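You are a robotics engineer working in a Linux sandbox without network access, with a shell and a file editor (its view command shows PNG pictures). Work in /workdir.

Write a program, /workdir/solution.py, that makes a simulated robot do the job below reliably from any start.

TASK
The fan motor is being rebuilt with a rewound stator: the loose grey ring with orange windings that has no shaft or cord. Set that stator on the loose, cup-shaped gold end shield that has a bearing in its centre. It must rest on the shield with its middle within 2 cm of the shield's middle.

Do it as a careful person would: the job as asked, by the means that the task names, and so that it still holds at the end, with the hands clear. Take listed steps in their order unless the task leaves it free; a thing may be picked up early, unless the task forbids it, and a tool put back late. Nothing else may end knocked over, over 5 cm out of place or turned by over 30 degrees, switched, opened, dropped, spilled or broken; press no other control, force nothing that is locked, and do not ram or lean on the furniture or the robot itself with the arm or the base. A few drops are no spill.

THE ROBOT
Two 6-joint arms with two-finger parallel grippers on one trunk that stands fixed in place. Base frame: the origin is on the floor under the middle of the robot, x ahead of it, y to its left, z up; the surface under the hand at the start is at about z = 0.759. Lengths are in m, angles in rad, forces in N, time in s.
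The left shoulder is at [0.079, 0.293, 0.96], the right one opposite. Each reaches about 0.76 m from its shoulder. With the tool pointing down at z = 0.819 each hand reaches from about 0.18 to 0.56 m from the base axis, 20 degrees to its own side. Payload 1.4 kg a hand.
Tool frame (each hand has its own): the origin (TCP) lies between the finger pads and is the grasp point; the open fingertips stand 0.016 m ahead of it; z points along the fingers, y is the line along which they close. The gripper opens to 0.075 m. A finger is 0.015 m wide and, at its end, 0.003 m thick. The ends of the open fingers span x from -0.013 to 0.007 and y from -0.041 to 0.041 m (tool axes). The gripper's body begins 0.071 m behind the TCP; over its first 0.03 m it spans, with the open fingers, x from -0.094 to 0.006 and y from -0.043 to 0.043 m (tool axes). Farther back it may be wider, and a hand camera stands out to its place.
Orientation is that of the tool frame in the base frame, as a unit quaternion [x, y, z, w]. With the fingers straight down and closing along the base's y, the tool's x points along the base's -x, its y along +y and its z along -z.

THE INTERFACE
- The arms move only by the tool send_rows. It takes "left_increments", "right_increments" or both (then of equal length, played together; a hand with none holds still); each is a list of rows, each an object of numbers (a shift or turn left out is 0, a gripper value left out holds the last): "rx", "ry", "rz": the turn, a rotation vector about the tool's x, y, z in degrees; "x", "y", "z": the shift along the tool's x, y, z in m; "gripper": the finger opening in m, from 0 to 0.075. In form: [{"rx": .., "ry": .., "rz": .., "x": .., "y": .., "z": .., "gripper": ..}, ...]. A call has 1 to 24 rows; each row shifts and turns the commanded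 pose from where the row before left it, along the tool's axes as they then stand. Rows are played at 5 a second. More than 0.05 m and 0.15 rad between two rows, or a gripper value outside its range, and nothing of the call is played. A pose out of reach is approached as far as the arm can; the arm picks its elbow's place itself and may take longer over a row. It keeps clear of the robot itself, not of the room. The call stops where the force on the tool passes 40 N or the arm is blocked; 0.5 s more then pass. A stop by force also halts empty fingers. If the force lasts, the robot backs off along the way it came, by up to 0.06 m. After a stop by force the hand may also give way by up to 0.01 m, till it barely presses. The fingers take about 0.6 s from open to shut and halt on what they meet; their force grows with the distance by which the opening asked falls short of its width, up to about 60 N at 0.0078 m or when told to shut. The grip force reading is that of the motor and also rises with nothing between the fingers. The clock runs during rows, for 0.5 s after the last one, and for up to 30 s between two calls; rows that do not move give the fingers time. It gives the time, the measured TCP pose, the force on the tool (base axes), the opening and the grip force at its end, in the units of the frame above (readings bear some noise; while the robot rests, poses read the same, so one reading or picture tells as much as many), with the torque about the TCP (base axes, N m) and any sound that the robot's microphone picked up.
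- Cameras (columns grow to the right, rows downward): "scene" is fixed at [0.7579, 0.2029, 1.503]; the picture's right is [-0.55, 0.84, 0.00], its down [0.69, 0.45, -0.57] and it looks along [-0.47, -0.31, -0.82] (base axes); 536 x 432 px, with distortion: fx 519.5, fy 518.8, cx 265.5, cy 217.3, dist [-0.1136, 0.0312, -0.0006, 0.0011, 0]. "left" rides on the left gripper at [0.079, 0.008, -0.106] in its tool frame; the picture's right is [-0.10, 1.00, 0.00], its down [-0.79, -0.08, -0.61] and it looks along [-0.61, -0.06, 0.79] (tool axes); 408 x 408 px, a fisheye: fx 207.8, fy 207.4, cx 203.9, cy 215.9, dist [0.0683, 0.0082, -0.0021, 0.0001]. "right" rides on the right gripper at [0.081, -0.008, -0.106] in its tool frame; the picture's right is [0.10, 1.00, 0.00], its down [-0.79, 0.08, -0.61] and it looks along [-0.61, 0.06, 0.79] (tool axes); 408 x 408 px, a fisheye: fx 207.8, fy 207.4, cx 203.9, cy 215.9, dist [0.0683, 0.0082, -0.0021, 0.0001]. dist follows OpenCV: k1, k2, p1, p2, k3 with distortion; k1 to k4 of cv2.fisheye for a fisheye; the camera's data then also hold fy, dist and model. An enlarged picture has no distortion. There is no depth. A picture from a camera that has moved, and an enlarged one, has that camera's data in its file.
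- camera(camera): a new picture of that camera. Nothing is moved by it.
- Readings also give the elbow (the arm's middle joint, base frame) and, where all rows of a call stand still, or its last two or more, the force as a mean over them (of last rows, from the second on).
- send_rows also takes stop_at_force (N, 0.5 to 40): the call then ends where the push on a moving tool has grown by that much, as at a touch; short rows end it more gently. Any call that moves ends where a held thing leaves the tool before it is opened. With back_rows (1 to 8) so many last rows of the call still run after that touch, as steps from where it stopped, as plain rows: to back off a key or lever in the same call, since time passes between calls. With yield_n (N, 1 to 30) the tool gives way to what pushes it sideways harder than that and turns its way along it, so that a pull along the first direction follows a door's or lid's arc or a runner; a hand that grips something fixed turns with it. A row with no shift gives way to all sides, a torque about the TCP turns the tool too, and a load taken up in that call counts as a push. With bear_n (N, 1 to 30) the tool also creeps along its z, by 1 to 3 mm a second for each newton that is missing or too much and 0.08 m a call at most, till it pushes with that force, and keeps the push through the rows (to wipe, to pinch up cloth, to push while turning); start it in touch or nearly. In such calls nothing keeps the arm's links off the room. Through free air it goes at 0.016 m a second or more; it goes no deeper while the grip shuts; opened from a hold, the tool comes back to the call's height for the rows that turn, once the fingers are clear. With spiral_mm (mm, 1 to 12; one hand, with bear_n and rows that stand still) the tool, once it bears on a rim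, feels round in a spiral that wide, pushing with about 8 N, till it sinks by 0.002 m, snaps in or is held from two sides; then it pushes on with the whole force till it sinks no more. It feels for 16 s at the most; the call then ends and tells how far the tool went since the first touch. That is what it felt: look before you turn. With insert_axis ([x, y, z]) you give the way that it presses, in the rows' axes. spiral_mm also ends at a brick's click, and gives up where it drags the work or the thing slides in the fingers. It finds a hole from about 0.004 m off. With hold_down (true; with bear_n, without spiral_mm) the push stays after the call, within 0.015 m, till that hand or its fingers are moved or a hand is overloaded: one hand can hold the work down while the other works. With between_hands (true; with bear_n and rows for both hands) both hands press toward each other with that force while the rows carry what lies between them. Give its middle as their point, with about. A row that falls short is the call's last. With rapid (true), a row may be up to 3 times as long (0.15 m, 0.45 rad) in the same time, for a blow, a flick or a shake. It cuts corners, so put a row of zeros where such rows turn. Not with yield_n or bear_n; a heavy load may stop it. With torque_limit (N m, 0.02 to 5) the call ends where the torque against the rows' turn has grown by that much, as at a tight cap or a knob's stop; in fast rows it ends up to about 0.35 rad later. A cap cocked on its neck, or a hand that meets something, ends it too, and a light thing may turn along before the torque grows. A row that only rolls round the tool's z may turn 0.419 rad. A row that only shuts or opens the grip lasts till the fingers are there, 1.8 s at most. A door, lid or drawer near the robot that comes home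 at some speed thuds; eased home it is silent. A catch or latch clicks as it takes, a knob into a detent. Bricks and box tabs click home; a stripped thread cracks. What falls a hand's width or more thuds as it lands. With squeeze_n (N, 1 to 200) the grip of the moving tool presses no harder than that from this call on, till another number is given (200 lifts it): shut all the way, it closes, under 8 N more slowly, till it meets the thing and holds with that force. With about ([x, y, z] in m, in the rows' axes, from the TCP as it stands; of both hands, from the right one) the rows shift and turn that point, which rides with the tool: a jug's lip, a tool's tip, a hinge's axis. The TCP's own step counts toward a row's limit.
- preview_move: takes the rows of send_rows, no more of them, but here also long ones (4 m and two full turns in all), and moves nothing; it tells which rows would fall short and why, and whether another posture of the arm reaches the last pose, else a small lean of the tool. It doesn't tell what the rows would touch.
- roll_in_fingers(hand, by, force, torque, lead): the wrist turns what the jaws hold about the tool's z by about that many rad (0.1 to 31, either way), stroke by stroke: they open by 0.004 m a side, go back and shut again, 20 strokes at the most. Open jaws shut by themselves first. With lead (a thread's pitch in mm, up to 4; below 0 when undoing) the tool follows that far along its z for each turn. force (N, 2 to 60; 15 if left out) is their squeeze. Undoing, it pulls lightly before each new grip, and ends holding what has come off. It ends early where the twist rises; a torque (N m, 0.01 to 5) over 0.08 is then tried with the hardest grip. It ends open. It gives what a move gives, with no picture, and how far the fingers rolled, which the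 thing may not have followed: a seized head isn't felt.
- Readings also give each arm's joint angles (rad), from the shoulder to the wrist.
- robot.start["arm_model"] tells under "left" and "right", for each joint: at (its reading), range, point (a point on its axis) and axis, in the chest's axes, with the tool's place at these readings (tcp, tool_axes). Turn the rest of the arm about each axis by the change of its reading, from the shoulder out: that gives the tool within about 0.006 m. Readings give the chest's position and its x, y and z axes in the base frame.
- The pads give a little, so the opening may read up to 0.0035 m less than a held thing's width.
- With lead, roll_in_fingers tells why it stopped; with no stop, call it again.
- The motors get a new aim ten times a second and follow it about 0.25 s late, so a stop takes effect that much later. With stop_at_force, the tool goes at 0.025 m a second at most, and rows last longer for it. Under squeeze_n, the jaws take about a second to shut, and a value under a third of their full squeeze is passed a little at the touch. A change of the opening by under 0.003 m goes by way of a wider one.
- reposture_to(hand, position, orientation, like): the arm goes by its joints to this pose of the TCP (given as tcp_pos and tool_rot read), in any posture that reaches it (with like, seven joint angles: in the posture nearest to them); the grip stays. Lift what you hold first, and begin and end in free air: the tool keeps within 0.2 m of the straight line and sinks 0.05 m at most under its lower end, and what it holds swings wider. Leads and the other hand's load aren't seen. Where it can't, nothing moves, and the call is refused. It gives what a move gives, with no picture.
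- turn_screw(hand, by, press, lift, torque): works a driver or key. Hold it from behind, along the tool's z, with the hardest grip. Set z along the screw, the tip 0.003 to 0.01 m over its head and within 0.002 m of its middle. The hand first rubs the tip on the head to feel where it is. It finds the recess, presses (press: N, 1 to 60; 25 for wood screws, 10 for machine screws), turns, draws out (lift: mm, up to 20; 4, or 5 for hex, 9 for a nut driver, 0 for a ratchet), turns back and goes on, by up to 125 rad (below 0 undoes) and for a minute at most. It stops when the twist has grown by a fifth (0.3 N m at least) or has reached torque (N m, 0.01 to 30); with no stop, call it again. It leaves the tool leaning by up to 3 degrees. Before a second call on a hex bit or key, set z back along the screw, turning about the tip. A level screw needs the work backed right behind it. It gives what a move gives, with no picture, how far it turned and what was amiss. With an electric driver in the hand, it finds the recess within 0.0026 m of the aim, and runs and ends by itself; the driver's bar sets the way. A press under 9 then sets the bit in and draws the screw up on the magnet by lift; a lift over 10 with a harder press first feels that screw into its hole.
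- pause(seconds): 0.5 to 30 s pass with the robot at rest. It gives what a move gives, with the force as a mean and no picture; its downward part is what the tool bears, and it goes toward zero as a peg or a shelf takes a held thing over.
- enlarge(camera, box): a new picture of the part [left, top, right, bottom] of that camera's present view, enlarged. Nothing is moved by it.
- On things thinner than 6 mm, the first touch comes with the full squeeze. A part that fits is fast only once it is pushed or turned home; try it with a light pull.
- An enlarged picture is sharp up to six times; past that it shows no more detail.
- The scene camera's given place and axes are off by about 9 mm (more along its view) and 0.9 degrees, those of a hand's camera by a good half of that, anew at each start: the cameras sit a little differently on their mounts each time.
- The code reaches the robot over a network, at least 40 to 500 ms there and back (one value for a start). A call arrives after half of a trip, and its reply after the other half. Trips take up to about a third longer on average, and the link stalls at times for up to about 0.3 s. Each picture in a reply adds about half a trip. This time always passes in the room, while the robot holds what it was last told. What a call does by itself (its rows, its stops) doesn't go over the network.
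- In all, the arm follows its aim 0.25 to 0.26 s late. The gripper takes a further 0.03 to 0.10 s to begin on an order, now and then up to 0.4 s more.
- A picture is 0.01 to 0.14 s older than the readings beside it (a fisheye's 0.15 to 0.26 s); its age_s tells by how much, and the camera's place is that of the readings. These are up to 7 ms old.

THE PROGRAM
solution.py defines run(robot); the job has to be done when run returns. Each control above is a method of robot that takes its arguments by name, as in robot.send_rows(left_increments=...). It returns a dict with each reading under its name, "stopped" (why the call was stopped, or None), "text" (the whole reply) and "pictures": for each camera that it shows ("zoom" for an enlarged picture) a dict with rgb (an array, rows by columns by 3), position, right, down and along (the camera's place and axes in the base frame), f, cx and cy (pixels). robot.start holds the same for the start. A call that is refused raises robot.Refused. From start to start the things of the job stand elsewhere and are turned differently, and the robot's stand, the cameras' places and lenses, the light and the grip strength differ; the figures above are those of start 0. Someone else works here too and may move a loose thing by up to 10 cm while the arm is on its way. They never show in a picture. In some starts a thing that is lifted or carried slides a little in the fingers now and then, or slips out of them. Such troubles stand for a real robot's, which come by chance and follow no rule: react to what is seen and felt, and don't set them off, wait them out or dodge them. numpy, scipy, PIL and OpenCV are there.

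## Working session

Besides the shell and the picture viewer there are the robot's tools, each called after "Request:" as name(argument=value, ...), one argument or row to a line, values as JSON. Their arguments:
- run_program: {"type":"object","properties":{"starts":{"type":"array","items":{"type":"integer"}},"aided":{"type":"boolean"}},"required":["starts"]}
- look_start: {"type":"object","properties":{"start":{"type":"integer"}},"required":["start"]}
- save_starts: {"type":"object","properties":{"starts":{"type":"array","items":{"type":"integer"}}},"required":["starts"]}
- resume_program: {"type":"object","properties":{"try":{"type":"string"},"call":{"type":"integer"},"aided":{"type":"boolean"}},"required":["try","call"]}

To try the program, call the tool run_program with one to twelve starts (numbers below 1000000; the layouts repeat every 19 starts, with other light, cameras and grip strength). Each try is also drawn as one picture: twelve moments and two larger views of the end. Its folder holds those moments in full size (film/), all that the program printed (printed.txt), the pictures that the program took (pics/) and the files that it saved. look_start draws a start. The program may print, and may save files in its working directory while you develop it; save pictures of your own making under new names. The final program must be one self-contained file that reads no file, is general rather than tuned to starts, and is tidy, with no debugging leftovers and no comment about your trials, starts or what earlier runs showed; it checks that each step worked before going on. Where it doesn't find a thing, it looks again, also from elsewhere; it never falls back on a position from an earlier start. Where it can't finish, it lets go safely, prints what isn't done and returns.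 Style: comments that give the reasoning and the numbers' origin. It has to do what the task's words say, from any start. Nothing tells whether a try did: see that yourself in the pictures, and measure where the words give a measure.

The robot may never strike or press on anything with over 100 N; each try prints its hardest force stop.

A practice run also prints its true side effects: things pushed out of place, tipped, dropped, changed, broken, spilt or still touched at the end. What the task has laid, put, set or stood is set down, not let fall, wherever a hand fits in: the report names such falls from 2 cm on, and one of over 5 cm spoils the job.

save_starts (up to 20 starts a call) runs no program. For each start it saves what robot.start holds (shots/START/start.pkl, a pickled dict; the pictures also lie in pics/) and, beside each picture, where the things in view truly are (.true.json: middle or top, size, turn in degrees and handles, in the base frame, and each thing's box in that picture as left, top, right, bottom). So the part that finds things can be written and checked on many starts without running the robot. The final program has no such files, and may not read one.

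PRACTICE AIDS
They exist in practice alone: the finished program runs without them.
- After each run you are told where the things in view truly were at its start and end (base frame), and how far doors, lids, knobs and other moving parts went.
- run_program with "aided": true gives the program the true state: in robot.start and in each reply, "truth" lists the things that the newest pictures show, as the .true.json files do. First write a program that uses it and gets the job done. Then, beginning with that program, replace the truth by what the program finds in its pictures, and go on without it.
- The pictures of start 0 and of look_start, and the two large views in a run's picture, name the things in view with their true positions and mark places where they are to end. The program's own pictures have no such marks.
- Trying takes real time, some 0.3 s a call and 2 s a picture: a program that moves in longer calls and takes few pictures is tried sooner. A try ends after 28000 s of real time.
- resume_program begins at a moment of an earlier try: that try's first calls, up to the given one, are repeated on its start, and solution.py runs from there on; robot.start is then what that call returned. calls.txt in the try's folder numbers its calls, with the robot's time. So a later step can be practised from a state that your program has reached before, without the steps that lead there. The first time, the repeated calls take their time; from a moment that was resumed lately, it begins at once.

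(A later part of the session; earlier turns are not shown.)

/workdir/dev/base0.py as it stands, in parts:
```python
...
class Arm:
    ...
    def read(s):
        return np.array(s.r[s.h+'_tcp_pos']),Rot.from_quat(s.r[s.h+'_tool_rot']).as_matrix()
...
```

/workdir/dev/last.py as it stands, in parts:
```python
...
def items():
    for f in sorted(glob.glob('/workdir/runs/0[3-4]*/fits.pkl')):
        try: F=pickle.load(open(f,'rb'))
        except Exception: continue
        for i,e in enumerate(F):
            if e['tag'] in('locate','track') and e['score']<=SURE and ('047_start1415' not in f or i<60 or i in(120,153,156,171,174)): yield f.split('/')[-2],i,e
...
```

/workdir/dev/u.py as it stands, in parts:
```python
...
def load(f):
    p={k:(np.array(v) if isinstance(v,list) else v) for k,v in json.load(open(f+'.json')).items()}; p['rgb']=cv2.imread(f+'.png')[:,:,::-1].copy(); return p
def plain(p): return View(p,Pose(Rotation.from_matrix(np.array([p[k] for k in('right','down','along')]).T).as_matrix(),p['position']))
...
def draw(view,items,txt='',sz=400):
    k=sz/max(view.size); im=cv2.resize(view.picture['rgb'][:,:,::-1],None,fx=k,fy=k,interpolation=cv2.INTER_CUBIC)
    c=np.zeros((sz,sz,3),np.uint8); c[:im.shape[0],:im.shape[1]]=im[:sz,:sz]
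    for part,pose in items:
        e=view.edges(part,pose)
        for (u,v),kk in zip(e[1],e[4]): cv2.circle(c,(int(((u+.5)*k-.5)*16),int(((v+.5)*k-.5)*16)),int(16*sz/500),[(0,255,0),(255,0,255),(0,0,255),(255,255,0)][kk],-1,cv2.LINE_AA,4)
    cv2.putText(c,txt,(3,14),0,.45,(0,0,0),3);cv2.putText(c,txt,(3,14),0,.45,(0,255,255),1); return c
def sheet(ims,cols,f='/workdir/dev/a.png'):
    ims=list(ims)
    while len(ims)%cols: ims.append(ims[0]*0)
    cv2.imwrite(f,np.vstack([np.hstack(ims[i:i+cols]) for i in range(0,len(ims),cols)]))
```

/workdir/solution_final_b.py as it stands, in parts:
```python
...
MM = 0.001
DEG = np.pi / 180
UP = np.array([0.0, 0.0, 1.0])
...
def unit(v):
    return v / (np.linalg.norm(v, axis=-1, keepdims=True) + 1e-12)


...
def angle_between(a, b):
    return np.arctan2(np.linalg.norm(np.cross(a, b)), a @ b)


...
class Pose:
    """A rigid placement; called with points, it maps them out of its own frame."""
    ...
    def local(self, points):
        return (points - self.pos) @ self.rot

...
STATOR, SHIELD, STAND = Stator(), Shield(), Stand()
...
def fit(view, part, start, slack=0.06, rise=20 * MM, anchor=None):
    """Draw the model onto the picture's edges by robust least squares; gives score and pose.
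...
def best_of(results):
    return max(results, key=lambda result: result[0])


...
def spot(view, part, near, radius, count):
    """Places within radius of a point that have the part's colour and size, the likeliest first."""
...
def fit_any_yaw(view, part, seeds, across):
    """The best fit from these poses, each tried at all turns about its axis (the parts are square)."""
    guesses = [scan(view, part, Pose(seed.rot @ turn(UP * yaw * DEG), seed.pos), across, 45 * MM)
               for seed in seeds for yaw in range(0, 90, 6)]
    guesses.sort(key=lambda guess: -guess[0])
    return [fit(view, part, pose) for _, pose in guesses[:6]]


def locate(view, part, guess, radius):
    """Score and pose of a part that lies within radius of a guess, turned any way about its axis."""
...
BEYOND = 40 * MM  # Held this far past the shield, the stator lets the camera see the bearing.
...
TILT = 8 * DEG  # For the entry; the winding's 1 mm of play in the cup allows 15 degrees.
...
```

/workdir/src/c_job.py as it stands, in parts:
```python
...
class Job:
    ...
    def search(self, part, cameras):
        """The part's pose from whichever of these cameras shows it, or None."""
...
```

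Request:
run_program(
  starts=[812,813,814,815,816,817,818,819],
  aided=false,
)

```text
start 812: the program ran to its end; ended at 74 s after 71 calls; force stops 0; side effects: none; picture: runs/050_start812/film.png
truly, at the start (base frame, m): rewound stator middle [0.575, -0.176, 0.782], turned -75.0 degrees; front end shield middle [0.401, 0.084, 0.771], turned 141.0 degrees; motor screw middle [0.617, 0.188, 0.763], turned 138.0 degrees; plain yoke clamp middle [0.629, 0.175, 0.763], turned 67.0 degrees
truly, at the end (base frame, m): rewound stator middle [0.404, 0.087, 0.79], turned -42.0 degrees; front end shield middle [0.404, 0.087, 0.771], turned 141.0 degrees; long self-tapping screw middle [0.58, 0.169, 0.763], turned -109.0 degrees; motor screw middle [0.617, 0.188, 0.763], turned 138.0 degrees; plain yoke clamp middle [0.629, 0.175, 0.763], turned 67.0 degrees; worn bearing middle [0.52, 0.367, 0.763], turned -45.0 degrees; left front guard clip middle [0.464, 0.453, 0.838], turned to 90.0 degrees (shut 0.0, open 90.0); motor cover middle [0.55, 0.46, 0.865], turned 42.0 degrees; lead ends middle [0.8, 0.139, 0.761], turned -45.0 degrees; green motor lead middle [0.792, 0.221, 0.768]; motor cowl middle [0.597, 0.464, 0.815], turned -50.0 degrees
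truly, parts that move: left front guard clip turns from 0 (shut) to 90 (open) degrees: 90 at the start, 90 to 90 on the way, 90 at the end; meter switch turns from 0 (shut) to 90 (open) degrees: 0 at the start, 0 to 0 on the way, 0 at the end; rotor shaft turns from 0 (shut) to 360 (open) degrees: 0 at the start, 0 to 0 on the way, 0 at the end; right front guard clip turns from 0 (shut) to 90 (open) degrees: 90 at the start, 90 to 90 on the way, 90 at the end
Done: the stator rests in the end shield, 1 mm off its middle.

start 813: the program ran to its end; ended at 74 s after 66 calls; force stops 0; side effects: none; picture: runs/050_start813/film.png
truly, at the start (base frame, m): rewound stator middle [0.561, -0.097, 0.782], turned 175.0 degrees; front end shield middle [0.439, -0.056, 0.771], turned 83.0 degrees; long self-tapping screw middle [0.58, 0.169, 0.763], turned -109.0 degrees; motor screw middle [0.617, 0.188, 0.763], turned 138.0 degrees; plain yoke clamp middle [0.629, 0.175, 0.763], turned 67.0 degrees; worn bearing middle [0.52, 0.367, 0.763], turned -45.0 degrees
truly, at the end (base frame, m): rewound stator middle [0.443, -0.054, 0.79], turned -173.0 degrees; front end shield middle [0.442, -0.054, 0.771], turned 81.0 degrees; long self-tapping screw middle [0.58, 0.169, 0.763], turned -109.0 degrees; plain yoke clamp middle [0.629, 0.175, 0.763], turned 67.0 degrees; motor screw middle [0.617, 0.188, 0.763], turned 138.0 degrees; left front guard clip middle [0.464, 0.453, 0.838], turned to 90.0 degrees (shut 0.0, open 90.0)
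truly, parts that move: left front guard clip turns from 0 (shut) to 90 (open) degrees: 90 at the start, 90 to 90 on the way, 90 at the end
Done: the stator rests in the end shield, 1 mm off its middle.

start 814: the program ran to its end; ended at 139 s after 126 calls; force stops 0; side effects: none; picture: runs/050_start814/film.png
truly, at the start (base frame, m): rewound stator middle [0.483, -0.083, 0.782], turned 155.0 degrees; front end shield middle [0.38, 0.218, 0.771], turned -130.0 degrees; left front guard clip middle [0.499, 0.488, 0.838], turned to 90.0 degrees (shut 0.0, open 90.0); worn bearing middle [0.555, 0.402, 0.763], turned -45.0 degrees; plain yoke clamp middle [0.664, 0.21, 0.763], turned 67.0 degrees; motor cover middle [0.585, 0.495, 0.865], turned 42.0 degrees; motor cowl middle [0.633, 0.499, 0.815], turned -50.0 degrees; right front guard clip middle [0.695, 0.443, 0.815], turned to 90.0 degrees (shut 0.0, open 90.0); rear fan guard middle [0.621, 0.565, 0.835], turned -44.0 degrees
truly, at the end (base frame, m): rewound stator middle [0.384, 0.217, 0.79], turned -177.0 degrees; front end shield middle [0.383, 0.217, 0.771], turned -131.0 degrees; worn bearing middle [0.555, 0.402, 0.763], turned -45.0 degrees; left front guard clip middle [0.499, 0.488, 0.838], turned to 90.0 degrees (shut 0.0, open 90.0); motor screw middle [0.652, 0.224, 0.763], turned 138.0 degrees; plain yoke clamp middle [0.664, 0.21, 0.763], turned 67.0 degrees; motor cover middle [0.585, 0.495, 0.865], turned 42.0 degrees; motor screw middle [0.68, 0.429, 0.763], turned 148.0 degrees; right front guard clip middle [0.695, 0.443, 0.815], turned to 90.0 degrees (shut 0.0, open 90.0); motor screw middle [0.699, 0.423, 0.763], turned -22.0 degrees; rear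 fan guard middle [0.621, 0.565, 0.835], turned -44.0 degrees; fan yoke middle [0.622, 0.562, 0.817], turned -7.0 degrees; fan propeller middle [0.699, 0.553, 0.841], turned 17.0 degrees
truly, parts that move: left front guard clip turns from 0 (shut) to 90 (open) degrees: 90 at the start, 90 to 90 on the way, 90 at the end; right front guard clip turns from 0 (shut) to 90 (open) degrees: 90 at the start, 90 to 90 on the way, 90 at the end
Setback: the stator has slid in the fingers.
Done: the stator rests in the end shield, 2 mm off its middle.

start 815: the program ran to its end; ended at 76 s after 71 calls; force stops 0; side effects: none; picture: runs/050_start815/film.png
truly, at the start (base frame, m): rewound stator middle [0.619, -0.123, 0.782], turned 120.0 degrees; front end shield middle [0.359, 0.016, 0.771], turned 76.0 degrees; plain yoke clamp middle [0.629, 0.175, 0.763], turned 67.0 degrees; worn bearing middle [0.52, 0.367, 0.763], turned -45.0 degrees
truly, at the end (base frame, m): rewound stator middle [0.362, 0.019, 0.79], turned 148.0 degrees; front end shield middle [0.362, 0.018, 0.771], turned 75.0 degrees; long self-tapping screw middle [0.58, 0.169, 0.763], turned -109.0 degrees; motor screw middle [0.617, 0.188, 0.763], turned 138.0 degrees; plain yoke clamp middle [0.629, 0.175, 0.763], turned 67.0 degrees; worn bearing middle [0.52, 0.367, 0.763], turned -45.0 degrees; left front guard clip middle [0.464, 0.453, 0.838], turned to 90.0 degrees (shut 0.0, open 90.0)
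truly, parts that move: left front guard clip turns from 0 (shut) to 90 (open) degrees: 90 at the start, 90 to 90 on the way, 90 at the end; meter switch turns from 0 (shut) to 90 (open) degrees: 0 at the start, 0 to 0 on the way, 0 at the end
Done: the stator rests in the end shield, 2 mm off its middle.

start 816: the program ran to its end; ended at 92 s after 77 calls; force stops 0; side effects: none; picture: runs/050_start816/film.png
truly, at the start (base frame, m): rewound stator middle [0.547, -0.032, 0.782], turned 139.0 degrees; front end shield middle [0.447, 0.065, 0.771], turned 24.0 degrees; left front guard clip middle [0.499, 0.488, 0.838], turned to 90.0 degrees (shut 0.0, open 90.0); plain yoke clamp middle [0.664, 0.21, 0.763], turned 67.0 degrees
truly, at the end (base frame, m): rewound stator middle [0.45, 0.068, 0.79], turned 152.0 degrees; front end shield middle [0.45, 0.068, 0.771], turned 23.0 degrees; long self-tapping screw middle [0.615, 0.204, 0.763], turned -109.0 degrees; motor screw middle [0.652, 0.224, 0.763], turned 138.0 degrees; plain yoke clamp middle [0.664, 0.21, 0.763], turned 67.0 degrees; left front guard clip middle [0.499, 0.488, 0.838], turned to 90.0 degrees (shut 0.0, open 90.0)
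truly, parts that move: left front guard clip turns from 0 (shut) to 90 (open) degrees: 90 at the start, 90 to 90 on the way, 90 at the end; right front guard clip turns from 0 (shut) to 90 (open) degrees: 90 at the start, 90 to 90 on the way, 90 at the end; rotor shaft turns from 0 (shut) to 360 (open) degrees: 0 at the start, 0 to 0 on the way, 0 at the end
Done: the stator rests in the end shield, 2 mm off its middle.

start 817: the program ran to its end; ended at 79 s after 65 calls; force stops 0; side effects: none; picture: runs/050_start817/film.png
truly, at the start (base frame, m): rewound stator middle [0.558, -0.098, 0.782], turned 14.0 degrees; front end shield middle [0.45, 0.059, 0.771], turned 143.0 degrees; long self-tapping screw middle [0.58, 0.169, 0.763], turned -109.0 degrees; plain yoke clamp middle [0.629, 0.175, 0.763], turned 67.0 degrees; worn bearing middle [0.52, 0.367, 0.763], turned -45.0 degrees; left front guard clip middle [0.464, 0.453, 0.838], turned to 90.0 degrees (shut 0.0, open 90.0); motor cover middle [0.55, 0.46, 0.865], turned 42.0 degrees
truly, at the end (base frame, m): rewound stator middle [0.454, 0.061, 0.79], turned 35.0 degrees; front end shield middle [0.453, 0.061, 0.771], turned 141.0 degrees; long self-tapping screw middle [0.58, 0.169, 0.763], turned -109.0 degrees; motor screw middle [0.617, 0.188, 0.763], turned 138.0 degrees; plain yoke clamp middle [0.629, 0.175, 0.763], turned 67.0 degrees; worn bearing middle [0.52, 0.367, 0.763], turned -45.0 degrees; left front guard clip middle [0.464, 0.453, 0.838], turned to 90.0 degrees (shut 0.0, open 90.0); green motor lead middle [0.792, 0.221, 0.768]; cross-head screwdriver middle [0.832, 0.164, 0.771], turned 88.0 degrees; steel-bushed yoke clamp middle [0.838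, 0.056, 0.763], turned 5.0 degrees; motor cover middle [0.55, 0.46, 0.865], turned 42.0 degrees; rear end shield middle [0.769, 0.328, 0.797], turned -46.0 degrees; wound stator middle [0.791, 0.305, 0.797], turned -46.0 degrees; rotor shaft middle [0.794, 0.303, 0.797], turned to 0.0 degrees (shut 0.0, open 360.0); motor cowl middle [0.597, 0.464, 0.815], turned -50.0 degrees
truly, parts that move: left front guard clip turns from 0 (shut) to 90 (open) degrees: 90 at the start, 90 to 90 on the way, 90 at the end; meter switch turns from 0 (shut) to 90 (open) degrees: 0 at the start, 0 to 0 on the way, 0 at the end; rotor shaft turns from 0 (shut) to 360 (open) degrees: 0 at the start, 0 to 0 on the way, 0 at the end; right front guard clip turns from 0 (shut) to 90 (open) degrees: 90 at the start, 90 to 90 on the way, 90 at the end
Done: the stator rests in the end shield, 2 mm off its middle.

start 818: the program ran to its end; ended at 85 s after 72 calls; force stops 0; side effects: none; picture: runs/050_start818/film.png
truly, at the start (base frame, m): rewound stator middle [0.268, -0.387, 0.782], turned 124.0 degrees; front end shield middle [0.309, -0.171, 0.771], turned -149.0 degrees; plain yoke clamp middle [0.568, -0.271, 0.763], turned 22.0 degrees; motor screw middle [0.569, -0.253, 0.763], turned 93.0 degrees; steel-bushed yoke clamp middle [0.632, -0.504, 0.763], turned -40.0 degrees
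truly, at the end (base frame, m): rewound stator middle [0.311, -0.17, 0.79], turned 179.0 degrees; front end shield middle [0.311, -0.17, 0.771], turned -149.0 degrees; motor screw middle [0.569, -0.253, 0.763], turned 93.0 degrees; plain yoke clamp middle [0.568, -0.271, 0.763], turned 22.0 degrees; motor cover middle [0.714, -0.014, 0.865], turned -3.0 degrees
truly, parts that move: left front guard clip turns from 0 (shut) to 90 (open) degrees: 90 at the start, 90 to 90 on the way, 90 at the end
Done: the stator rests in the end shield, 1 mm off its middle.

start 819: the program ran to its end; ended at 156 s after 141 calls; force stops 0; side effects: none; picture: runs/050_start819/film.png
truly, at the start (base frame, m): rewound stator middle [0.625, -0.107, 0.782], turned 2.0 degrees; front end shield middle [0.359, 0.123, 0.771], turned -68.0 degrees; long self-tapping screw middle [0.615, 0.204, 0.763], turned -109.0 degrees; motor screw middle [0.652, 0.224, 0.763], turned 138.0 degrees; plain yoke clamp middle [0.664, 0.211, 0.763], turned 67.0 degrees; worn bearing middle [0.555, 0.402, 0.763], turned -45.0 degrees; left front guard clip middle [0.499, 0.488, 0.838], turned to 90.0 degrees (shut 0.0, open 90.0)
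truly, at the end (base frame, m): rewound stator middle [0.344, 0.156, 0.79], turned 38.0 degrees; front end shield middle [0.344, 0.155, 0.771], turned -66.0 degrees; long self-tapping screw middle [0.615, 0.204, 0.763], turned -109.0 degrees; motor screw middle [0.652, 0.224, 0.763], turned 138.0 degrees; plain yoke clamp middle [0.664, 0.211, 0.763], turned 67.0 degrees; worn bearing middle [0.555, 0.402, 0.763], turned -45.0 degrees; left front guard clip middle [0.499, 0.488, 0.838], turned to 90.0 degrees (shut 0.0, open 90.0); motor cover middle [0.585, 0.495, 0.865], turned 42.0 degrees
truly, parts that move: left front guard clip turns from 0 (shut) to 90 (open) degrees: 90 at the start, 90 to 90 on the way, 90 at the end; meter switch turns from 0 (shut) to 90 (open) degrees: 0 at the start, 0 to 0 on the way, 0 at the end; right front guard clip turns from 0 (shut) to 90 (open) degrees: 90 at the start, 90 to 90 on the way, 90 at the end
Setback: the stator has slid in the fingers.
Done: the stator rests in the end shield, 0 mm off its middle.
```

```bash
cd /workdir; grep -n "development logging\|FAKE\|TEST\|pickle\|truth\|open(" solution.py; md5sum solution.py runs/049_start800/solution.py runs/050_start819/solution.py; awk 'length>116' solution.py; grep -n "^import\|^from" solution.py
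```

```text
784:FLATTEST = 56 * DEG  # At a leaning stator the hand may lie this flat, its camera 37 mm over the bench.
892:            if any(angle_between(pose.axis, -UP) > FLATTEST
9ed2d3e381787fb01a42b113523e1d72  solution.py
9ed2d3e381787fb01a42b113523e1d72  runs/049_start800/solution.py
9ed2d3e381787fb01a42b113523e1d72  runs/050_start819/solution.py
12:from contextlib import suppress
13:from functools import partial
14:from itertools import product
16:import cv2
17:import numpy as np
18:from scipy.optimize import least_squares
19:from scipy.spatial.transform import Rotation
```

View /workdir/runs/049_start805/film.png

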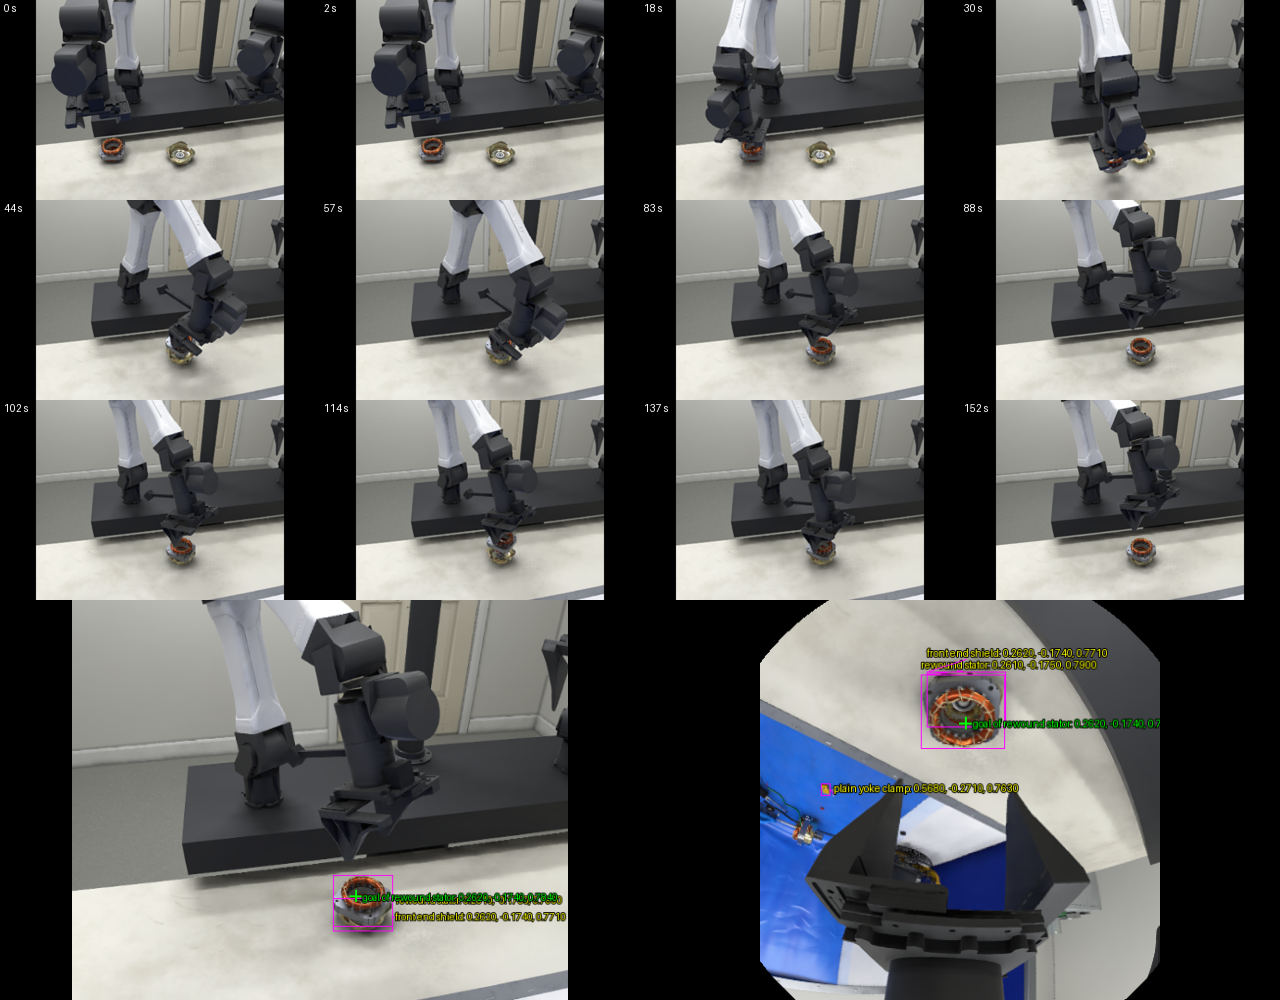

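```bash
cd /workdir; python3 - <<'E'
from PIL import Image, ImageDraw
import glob,json
fs=sorted(glob.glob('runs/050_start819/pics/*_zoom.png'))
print(len(fs))
fs=fs[9:]
n=len(fs);c=7;s=215
im=Image.new('RGB',(c*s,((n+c-1)//c)*s))
for i,f in enumerate(fs):
    a=Image.open(f).convert('RGB').resize((s,s));ImageDraw.Draw(a).text((4,4),f.split('/')[-1][:3],fill=(255,0,255))
    im.paste(a,((i%c)*s,(i//c)*s))
im.save('dev/a.png')
E
awk '{printf "%s:%s%s ", $1,$2,substr($4,1,3)}' runs/050_start819/calls.txt
```

```text
34
1:0.1cam 2:0.7cam 3:1.2cam 4:1.8enl 5:2.5cam 6:3.1cam 7:3.9cam 8:5.7pau 9:5.8enl 10:8.6rep 11:8.8pre 12:8.9pre 13:12.2sen 14:13.3pau 15:13.5enl 16:14.8pau 17:15.0enl 18:16.4pre 19:16.6pre 20:17.8sen 21:19.0pau 22:19.1enl 23:20.5pau 24:20.7enl 25:24.6sen 26:25.8pau 27:25.9enl 28:28.0sen 29:29.1sen 30:30.3pau 31:30.4enl 32:32.4sen 33:33.6pau 34:33.8enl 35:37.0sen 36:38.2pau 37:38.3enl 38:38.7pre 39:41.4sen 40:42.6pau 41:42.7enl 42:43.1pre 43:45.8sen 44:47.0pau 45:47.1enl 46:47.6pre 47:50.3sen 48:51.4sen 49:52.5pau 50:52.7enl 51:55.0sen 52:56.1sen 53:56.4pre 54:58.9sen 55:60.0sen 56:61.1sen 57:62.2sen 58:63.3sen 59:64.4sen 60:65.4sen 61:66.5sen 62:67.7sen 63:68.7sen 64:69.8sen 65:70.9sen 66:72.0sen 67:73.0sen 68:74.3sen 69:76.8sen 70:78.8sen 71:79.0cam 72:79.5cam 73:80.1enl 74:81.1cam 75:81.8cam 76:83.5pau 77:83.7enl 78:85.1pre 79:85.2pre 80:86.5sen 81:87.7pau 82:87.8enl 83:89.1pau 84:89.3enl 85:90.3pre 86:90.5pre 87:91.7sen 88:92.9pau 89:93.1enl 90:94.5pau 91:94.6enl 92:98.5sen 93:99.6sen 94:100.8pau 95:100.9enl 96:102.2sen 97:103.4pau 98:103.5enl 99:105.7sen 100:106.8pau 101:107.0enl 102:108.5sen 103:109.6pau 104:109.8enl 105:112.5sen 106:113.7pau 107:113.9enl 108:114.3pre 109:116.8sen 110:117.9pau 111:118.1enl 112:121.1sen 113:122.2pau 114:122.4enl 115:124.8sen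 116:126.0pau 117:126.1enl 118:128.9sen 119:130.0pau 120:130.2enl 121:131.8sen 122:133.0pau 123:133.2enl 124:135.5sen 125:136.7pau 126:136.8enl 127:139.1sen 128:140.2pau 129:140.4enl 130:142.6sen 131:143.8pau 132:143.9enl 133:145.5sen 134:146.7pau 135:146.9enl 136:149.0sen 137:150.2sen 138:152.5sen 139:154.6sen 140:155.8pau 141:155.9enl 
```

View /workdir/dev/a.png

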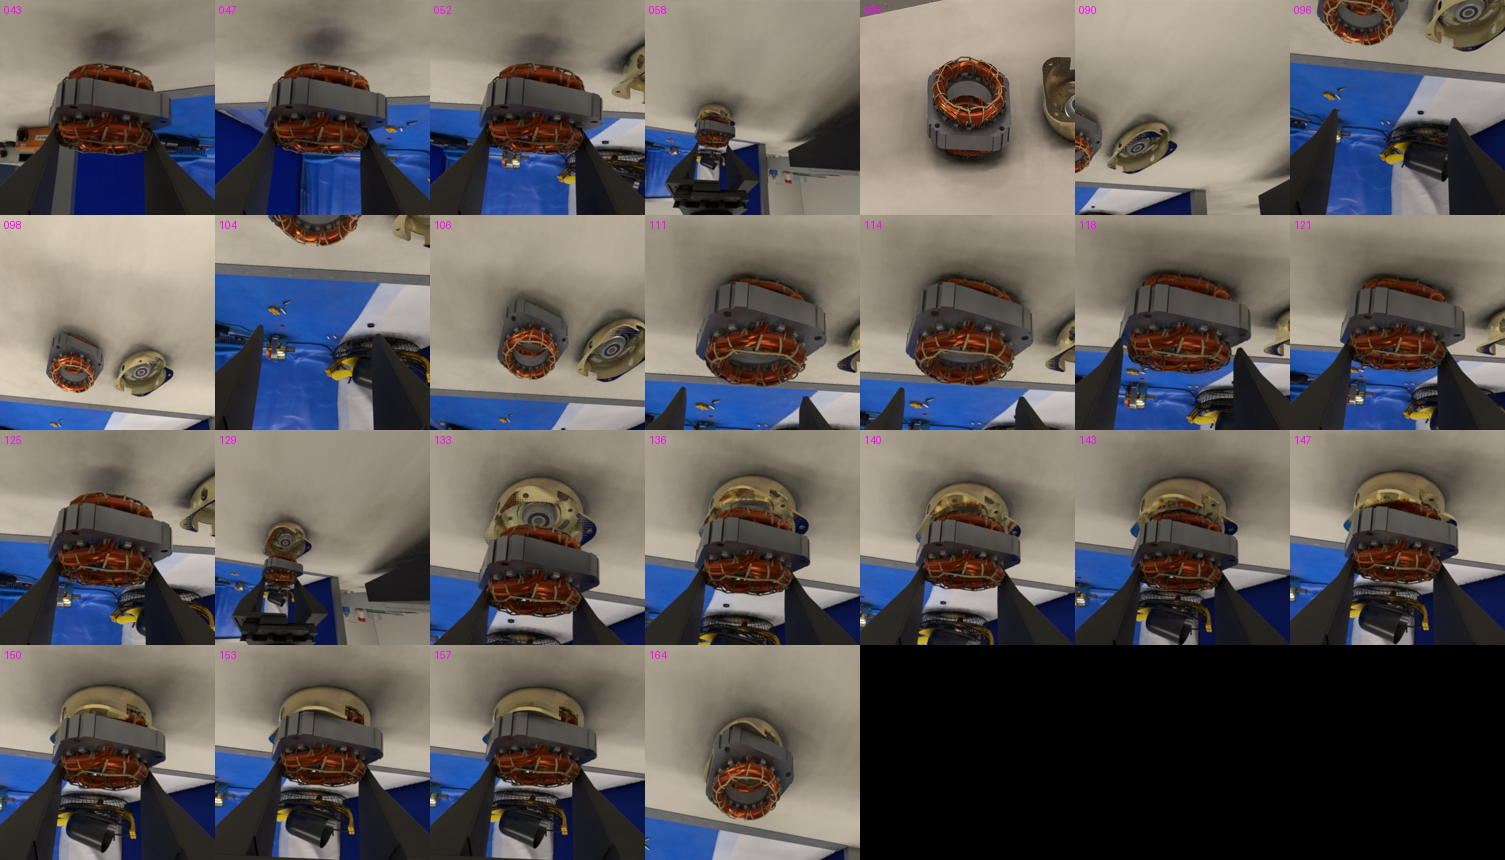

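```bash
cd /workdir/dev; cat > t819.py <<'E'
from u import *
R='/workdir/runs/050_start819/pics/'
for f in sorted(glob.glob(R+'*_scene.png')):
    v=plain(load(f[:-4])); print(f[-13:],'shield spots',[(round(s,2),p*1e3) for s,p in spot(v,SHIELD,np.array([.36,.13,.783]),.09,1)])
ims=[]
for n in ('043','047','052','058','125','129'):
    v=plain(load(R+n+'_zoom')); 
    # the held stator lies about 0.15 m from the camera, a little below the fisheye's axis
    best=(0,None)
    for d in (.13,.16):
        for uv in ([.5,.5],[.3,.6]):
            p=v.picture; px=np.array(uv)*v.size
            g=v.camera(unit(np.array([(px[0]-p['cx'])/p['f'],(px[1]-p['cy'])/p['f'],1]))*d)
            best=best_of([best,best_of(fit_any_yaw(v,STATOR,[Pose(np.eye(3),g)],12*MM))])
    s,st=fit(v,STATOR,best[1]); items=[(STATOR,st)]
    line_='%s cam z %.0f stator %.2f %s in camera %s tilt %.0f'%(n,v.eye[2]*1e3,s,st.pos*1e3,v.camera.local(st.pos)*1e3,angle_between(st.axis,UP)/DEG)
    if n in('058','129'):
        v.screens.append((STATOR,st)); g=st.pos-.03*unit((st.pos-v.eye)*[1,1,0])-[0,0,.03]
        s2,sh=locate(v,SHIELD,Pose(np.eye(3),g),.05); items.append((SHIELD,sh))
        line_+=' | shield %.2f %s tilt %.0f foot in shield %s'%(s2,sh.pos*1e3,angle_between(sh.axis,UP)/DEG,(st(STATOR.FOOT)-sh.pos)*1e3)
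        print(line_,'height',sh.local(st(STATOR.FOOT))[2]*1e3)
    else: print(line_)
    if n in('052','058','129'): ims.append(draw(v,items,n,500))
sheet(ims,3)
E
OMP_NUM_THREADS=1 python3 t819.py
```

```text
000_scene.png shield spots [(0.05, array([298.5, 115. , 783. ]))]
001_scene.png shield spots [(0.05, array([298.5, 115. , 783. ]))]
005_scene.png shield spots [(0.05, array([298.5, 115. , 783. ]))]
084_scene.png shield spots [(0.04, array([304.5, 148. , 783. ]))]
087_scene.png shield spots [(0.04, array([304.5, 148. , 783. ]))]
043 cam z 866 stator 0.71 [ 631.6 -108.2  814.5] in camera [  6.  -20.5 146.4] tilt 4
047 cam z 867 stator 0.71 [528.4 -30.4 815.9] in camera [  5.9 -20.4 146.4] tilt 4
052 cam z 862 stator 0.69 [429.7  42.5 810.6] in camera [  5.9 -20.5 146.5] tilt 4
058 cam z 865 stator 0.64 [350.7 149.2 801.1] in camera [  6.4 -32.9 148.2] tilt 5 | shield 0.62 [351.9 147.9 780.8] tilt 3 foot in shield [-1.2 -0.7 -2.5] height -2.5738597809532133
125 cam z 877 stator 0.71 [414.1  66.3 817.2] in camera [  6.  -20.9 147.1] tilt 3
129 cam z 876 stator 0.38 [378.5 181.7 761.1] in camera [  7.5 -67.6 181.3] tilt 2 | shield 0.41 [382.1 183.7 711.1] tilt 8 foot in shield [-3.8 -1.4 27. ] height 27.25315086892133
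```

View /workdir/dev/a.png

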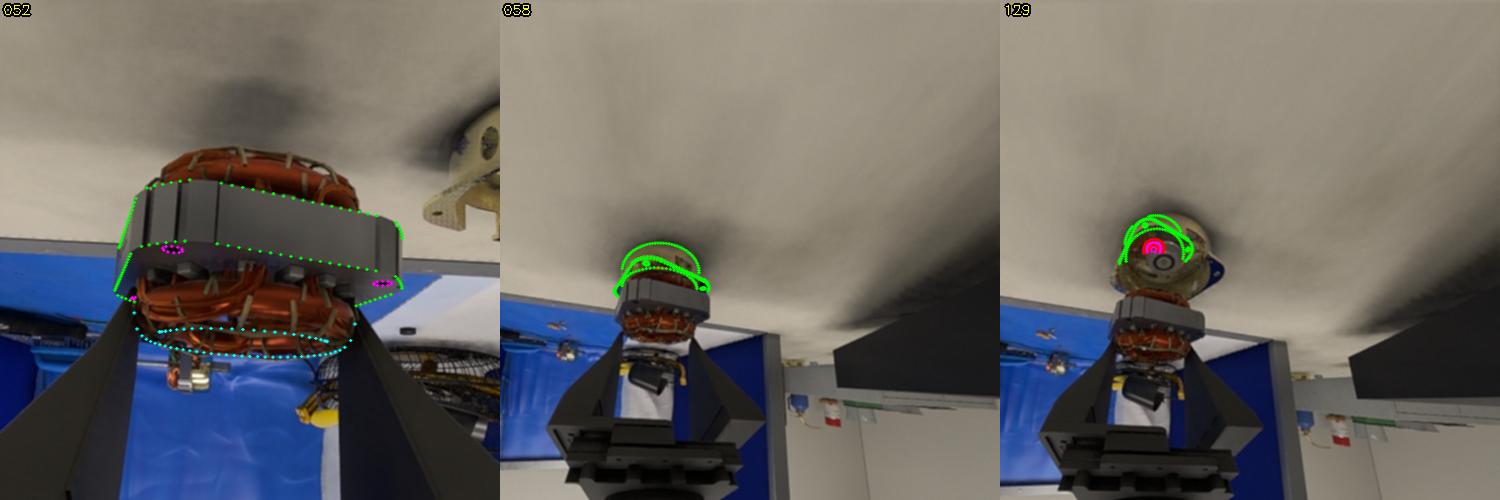

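```bash
cd /workdir/dev; cat > clear.py <<'E'
import glob,re,numpy as np
over,way,sl=[],[],[]
for f in sorted(glob.glob('/workdir/runs/0[2-4]*/log.txt')):
    L=open(f).read().splitlines()
    for i,l in enumerate(L):
        m=re.search(r'track stator ([\d.]+) at \[.*?\] moved \[(.*?)\].* T \[(.*?)\] (\d+)',l)
        if not m or i==0 or not L[i-1].startswith('heading_for'): continue
        mv=np.array(m[2].split(),float); z=float(m[3].split()[2])-782
        if np.linalg.norm(mv)>2: sl.append(-mv[2])
        h=z-mv[2]   # foot over the bench had it not slid on this leg
        (over if any('locate shield' in x for x in L[i+1:i+3]) else way).append(h)
p=[0,1,5,50,95,99,100]
print('at the shield',len(over),np.percentile(over,p).round(1)); print('on the way',len(way),np.percentile(way,p).round(1)); print('slides',np.sort(sl).round(0))
E
python3 clear.py; grep -n "CARRY\|0\.085\|0\.075\|0\.10" ../src/c_job.py
```

```text
at the shield 320 [28.8 30.5 33.2 38.1 42.3 44.4 48.3]
on the way 209 [31.  31.9 34.  37.9 40.  41.  42. ]
slides [-1. -1. -1.  1.  1.  2.  2.  2.  2.  2.  2.  2.  3.  3.  3.  4.  4.  4.
  4.  4.  5.  5.  5.  5.  5.  5.  6.  6.  6.  6.  6.  7. 14.]
17:CARRY = 38 * MM  # Height of the stator's foot: 14 mm more than the shield, yet no great fall.
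19:BESIDE = 0.10  # At this distance the parts' corners are 1 cm apart.
22:TO_PASS = [(0.0, 0.075, 0.0)]
23:TO_STAND = [(0.0, 0.10, 0.0), (0.0, 0.043, 0.0)]
24:TO_ENTER = [(BEYOND, 0.085, 0.0), (0.0, 0.085, TILT), (0.0, 0.05, TILT), (0.0, 0.05, 0.0)]
193:            self.arm.move(self.pinch_pose(0.10), 0.15)
271:        rise = self.bench + CARRY - self.foot[2]
283:            self.bring(np.r_[place[:2], self.bench + CARRY], 0.1, within=6 * MM)
287:        self.bring(np.r_[point[:2], self.bench + CARRY] + stations[0][0] * heading(self.yaw), 0.1, within=6 * MM)
```

```bash
cd /workdir; python3 - <<'E'
p='src/c_job.py'; s=open(p).read()
for old,new in [
("CARRY = 38 * MM  # Height of the stator's foot: 14 mm more than the shield, yet no great fall.\n",
 "# The height of the stator's foot on its way: the shield's 24 mm, the 14 mm by which it can slide down\n"
 "# the pads, and the 6 mm by which the arm errs. Any higher, and a slip would be a fall of over 5 cm.\n"
 "CARRY = 44 * MM\n"),
("TO_PASS = [(0.0, 0.075, 0.0)]","TO_PASS = [(0.0, 0.08, 0.0)]"),
("[(BEYOND, 0.085, 0.0), (0.0, 0.085, TILT),","[(BEYOND, 0.09, 0.0), (0.0, 0.09, TILT),")]:
    assert s.count(old)==1; s=s.replace(old,new)
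open(p,'w').write(s)
E
./mk.sh; diff solution.py solution_final_b.py; md5sum solution.py
```

```text
788,790c788
< # The height of the stator's foot on its way: the shield's 24 mm, the 14 mm by which it can slide down
< # the pads, and the 6 mm by which the arm errs. Any higher, and a slip would be a fall of over 5 cm.
< CARRY = 44 * MM
---
> CARRY = 38 * MM  # Height of the stator's foot: 14 mm more than the shield, yet no great fall.
795c793
< TO_PASS = [(0.0, 0.08, 0.0)]
---
> TO_PASS = [(0.0, 0.075, 0.0)]
797c795
< TO_ENTER = [(BEYOND, 0.09, 0.0), (0.0, 0.09, TILT), (0.0, 0.05, TILT), (0.0, 0.05, 0.0)]
---
> TO_ENTER = [(BEYOND, 0.085, 0.0), (0.0, 0.085, TILT), (0.0, 0.05, TILT), (0.0, 0.05, 0.0)]
47b4fee71e5cc3b17b6d9c07828dce86  solution.py
```

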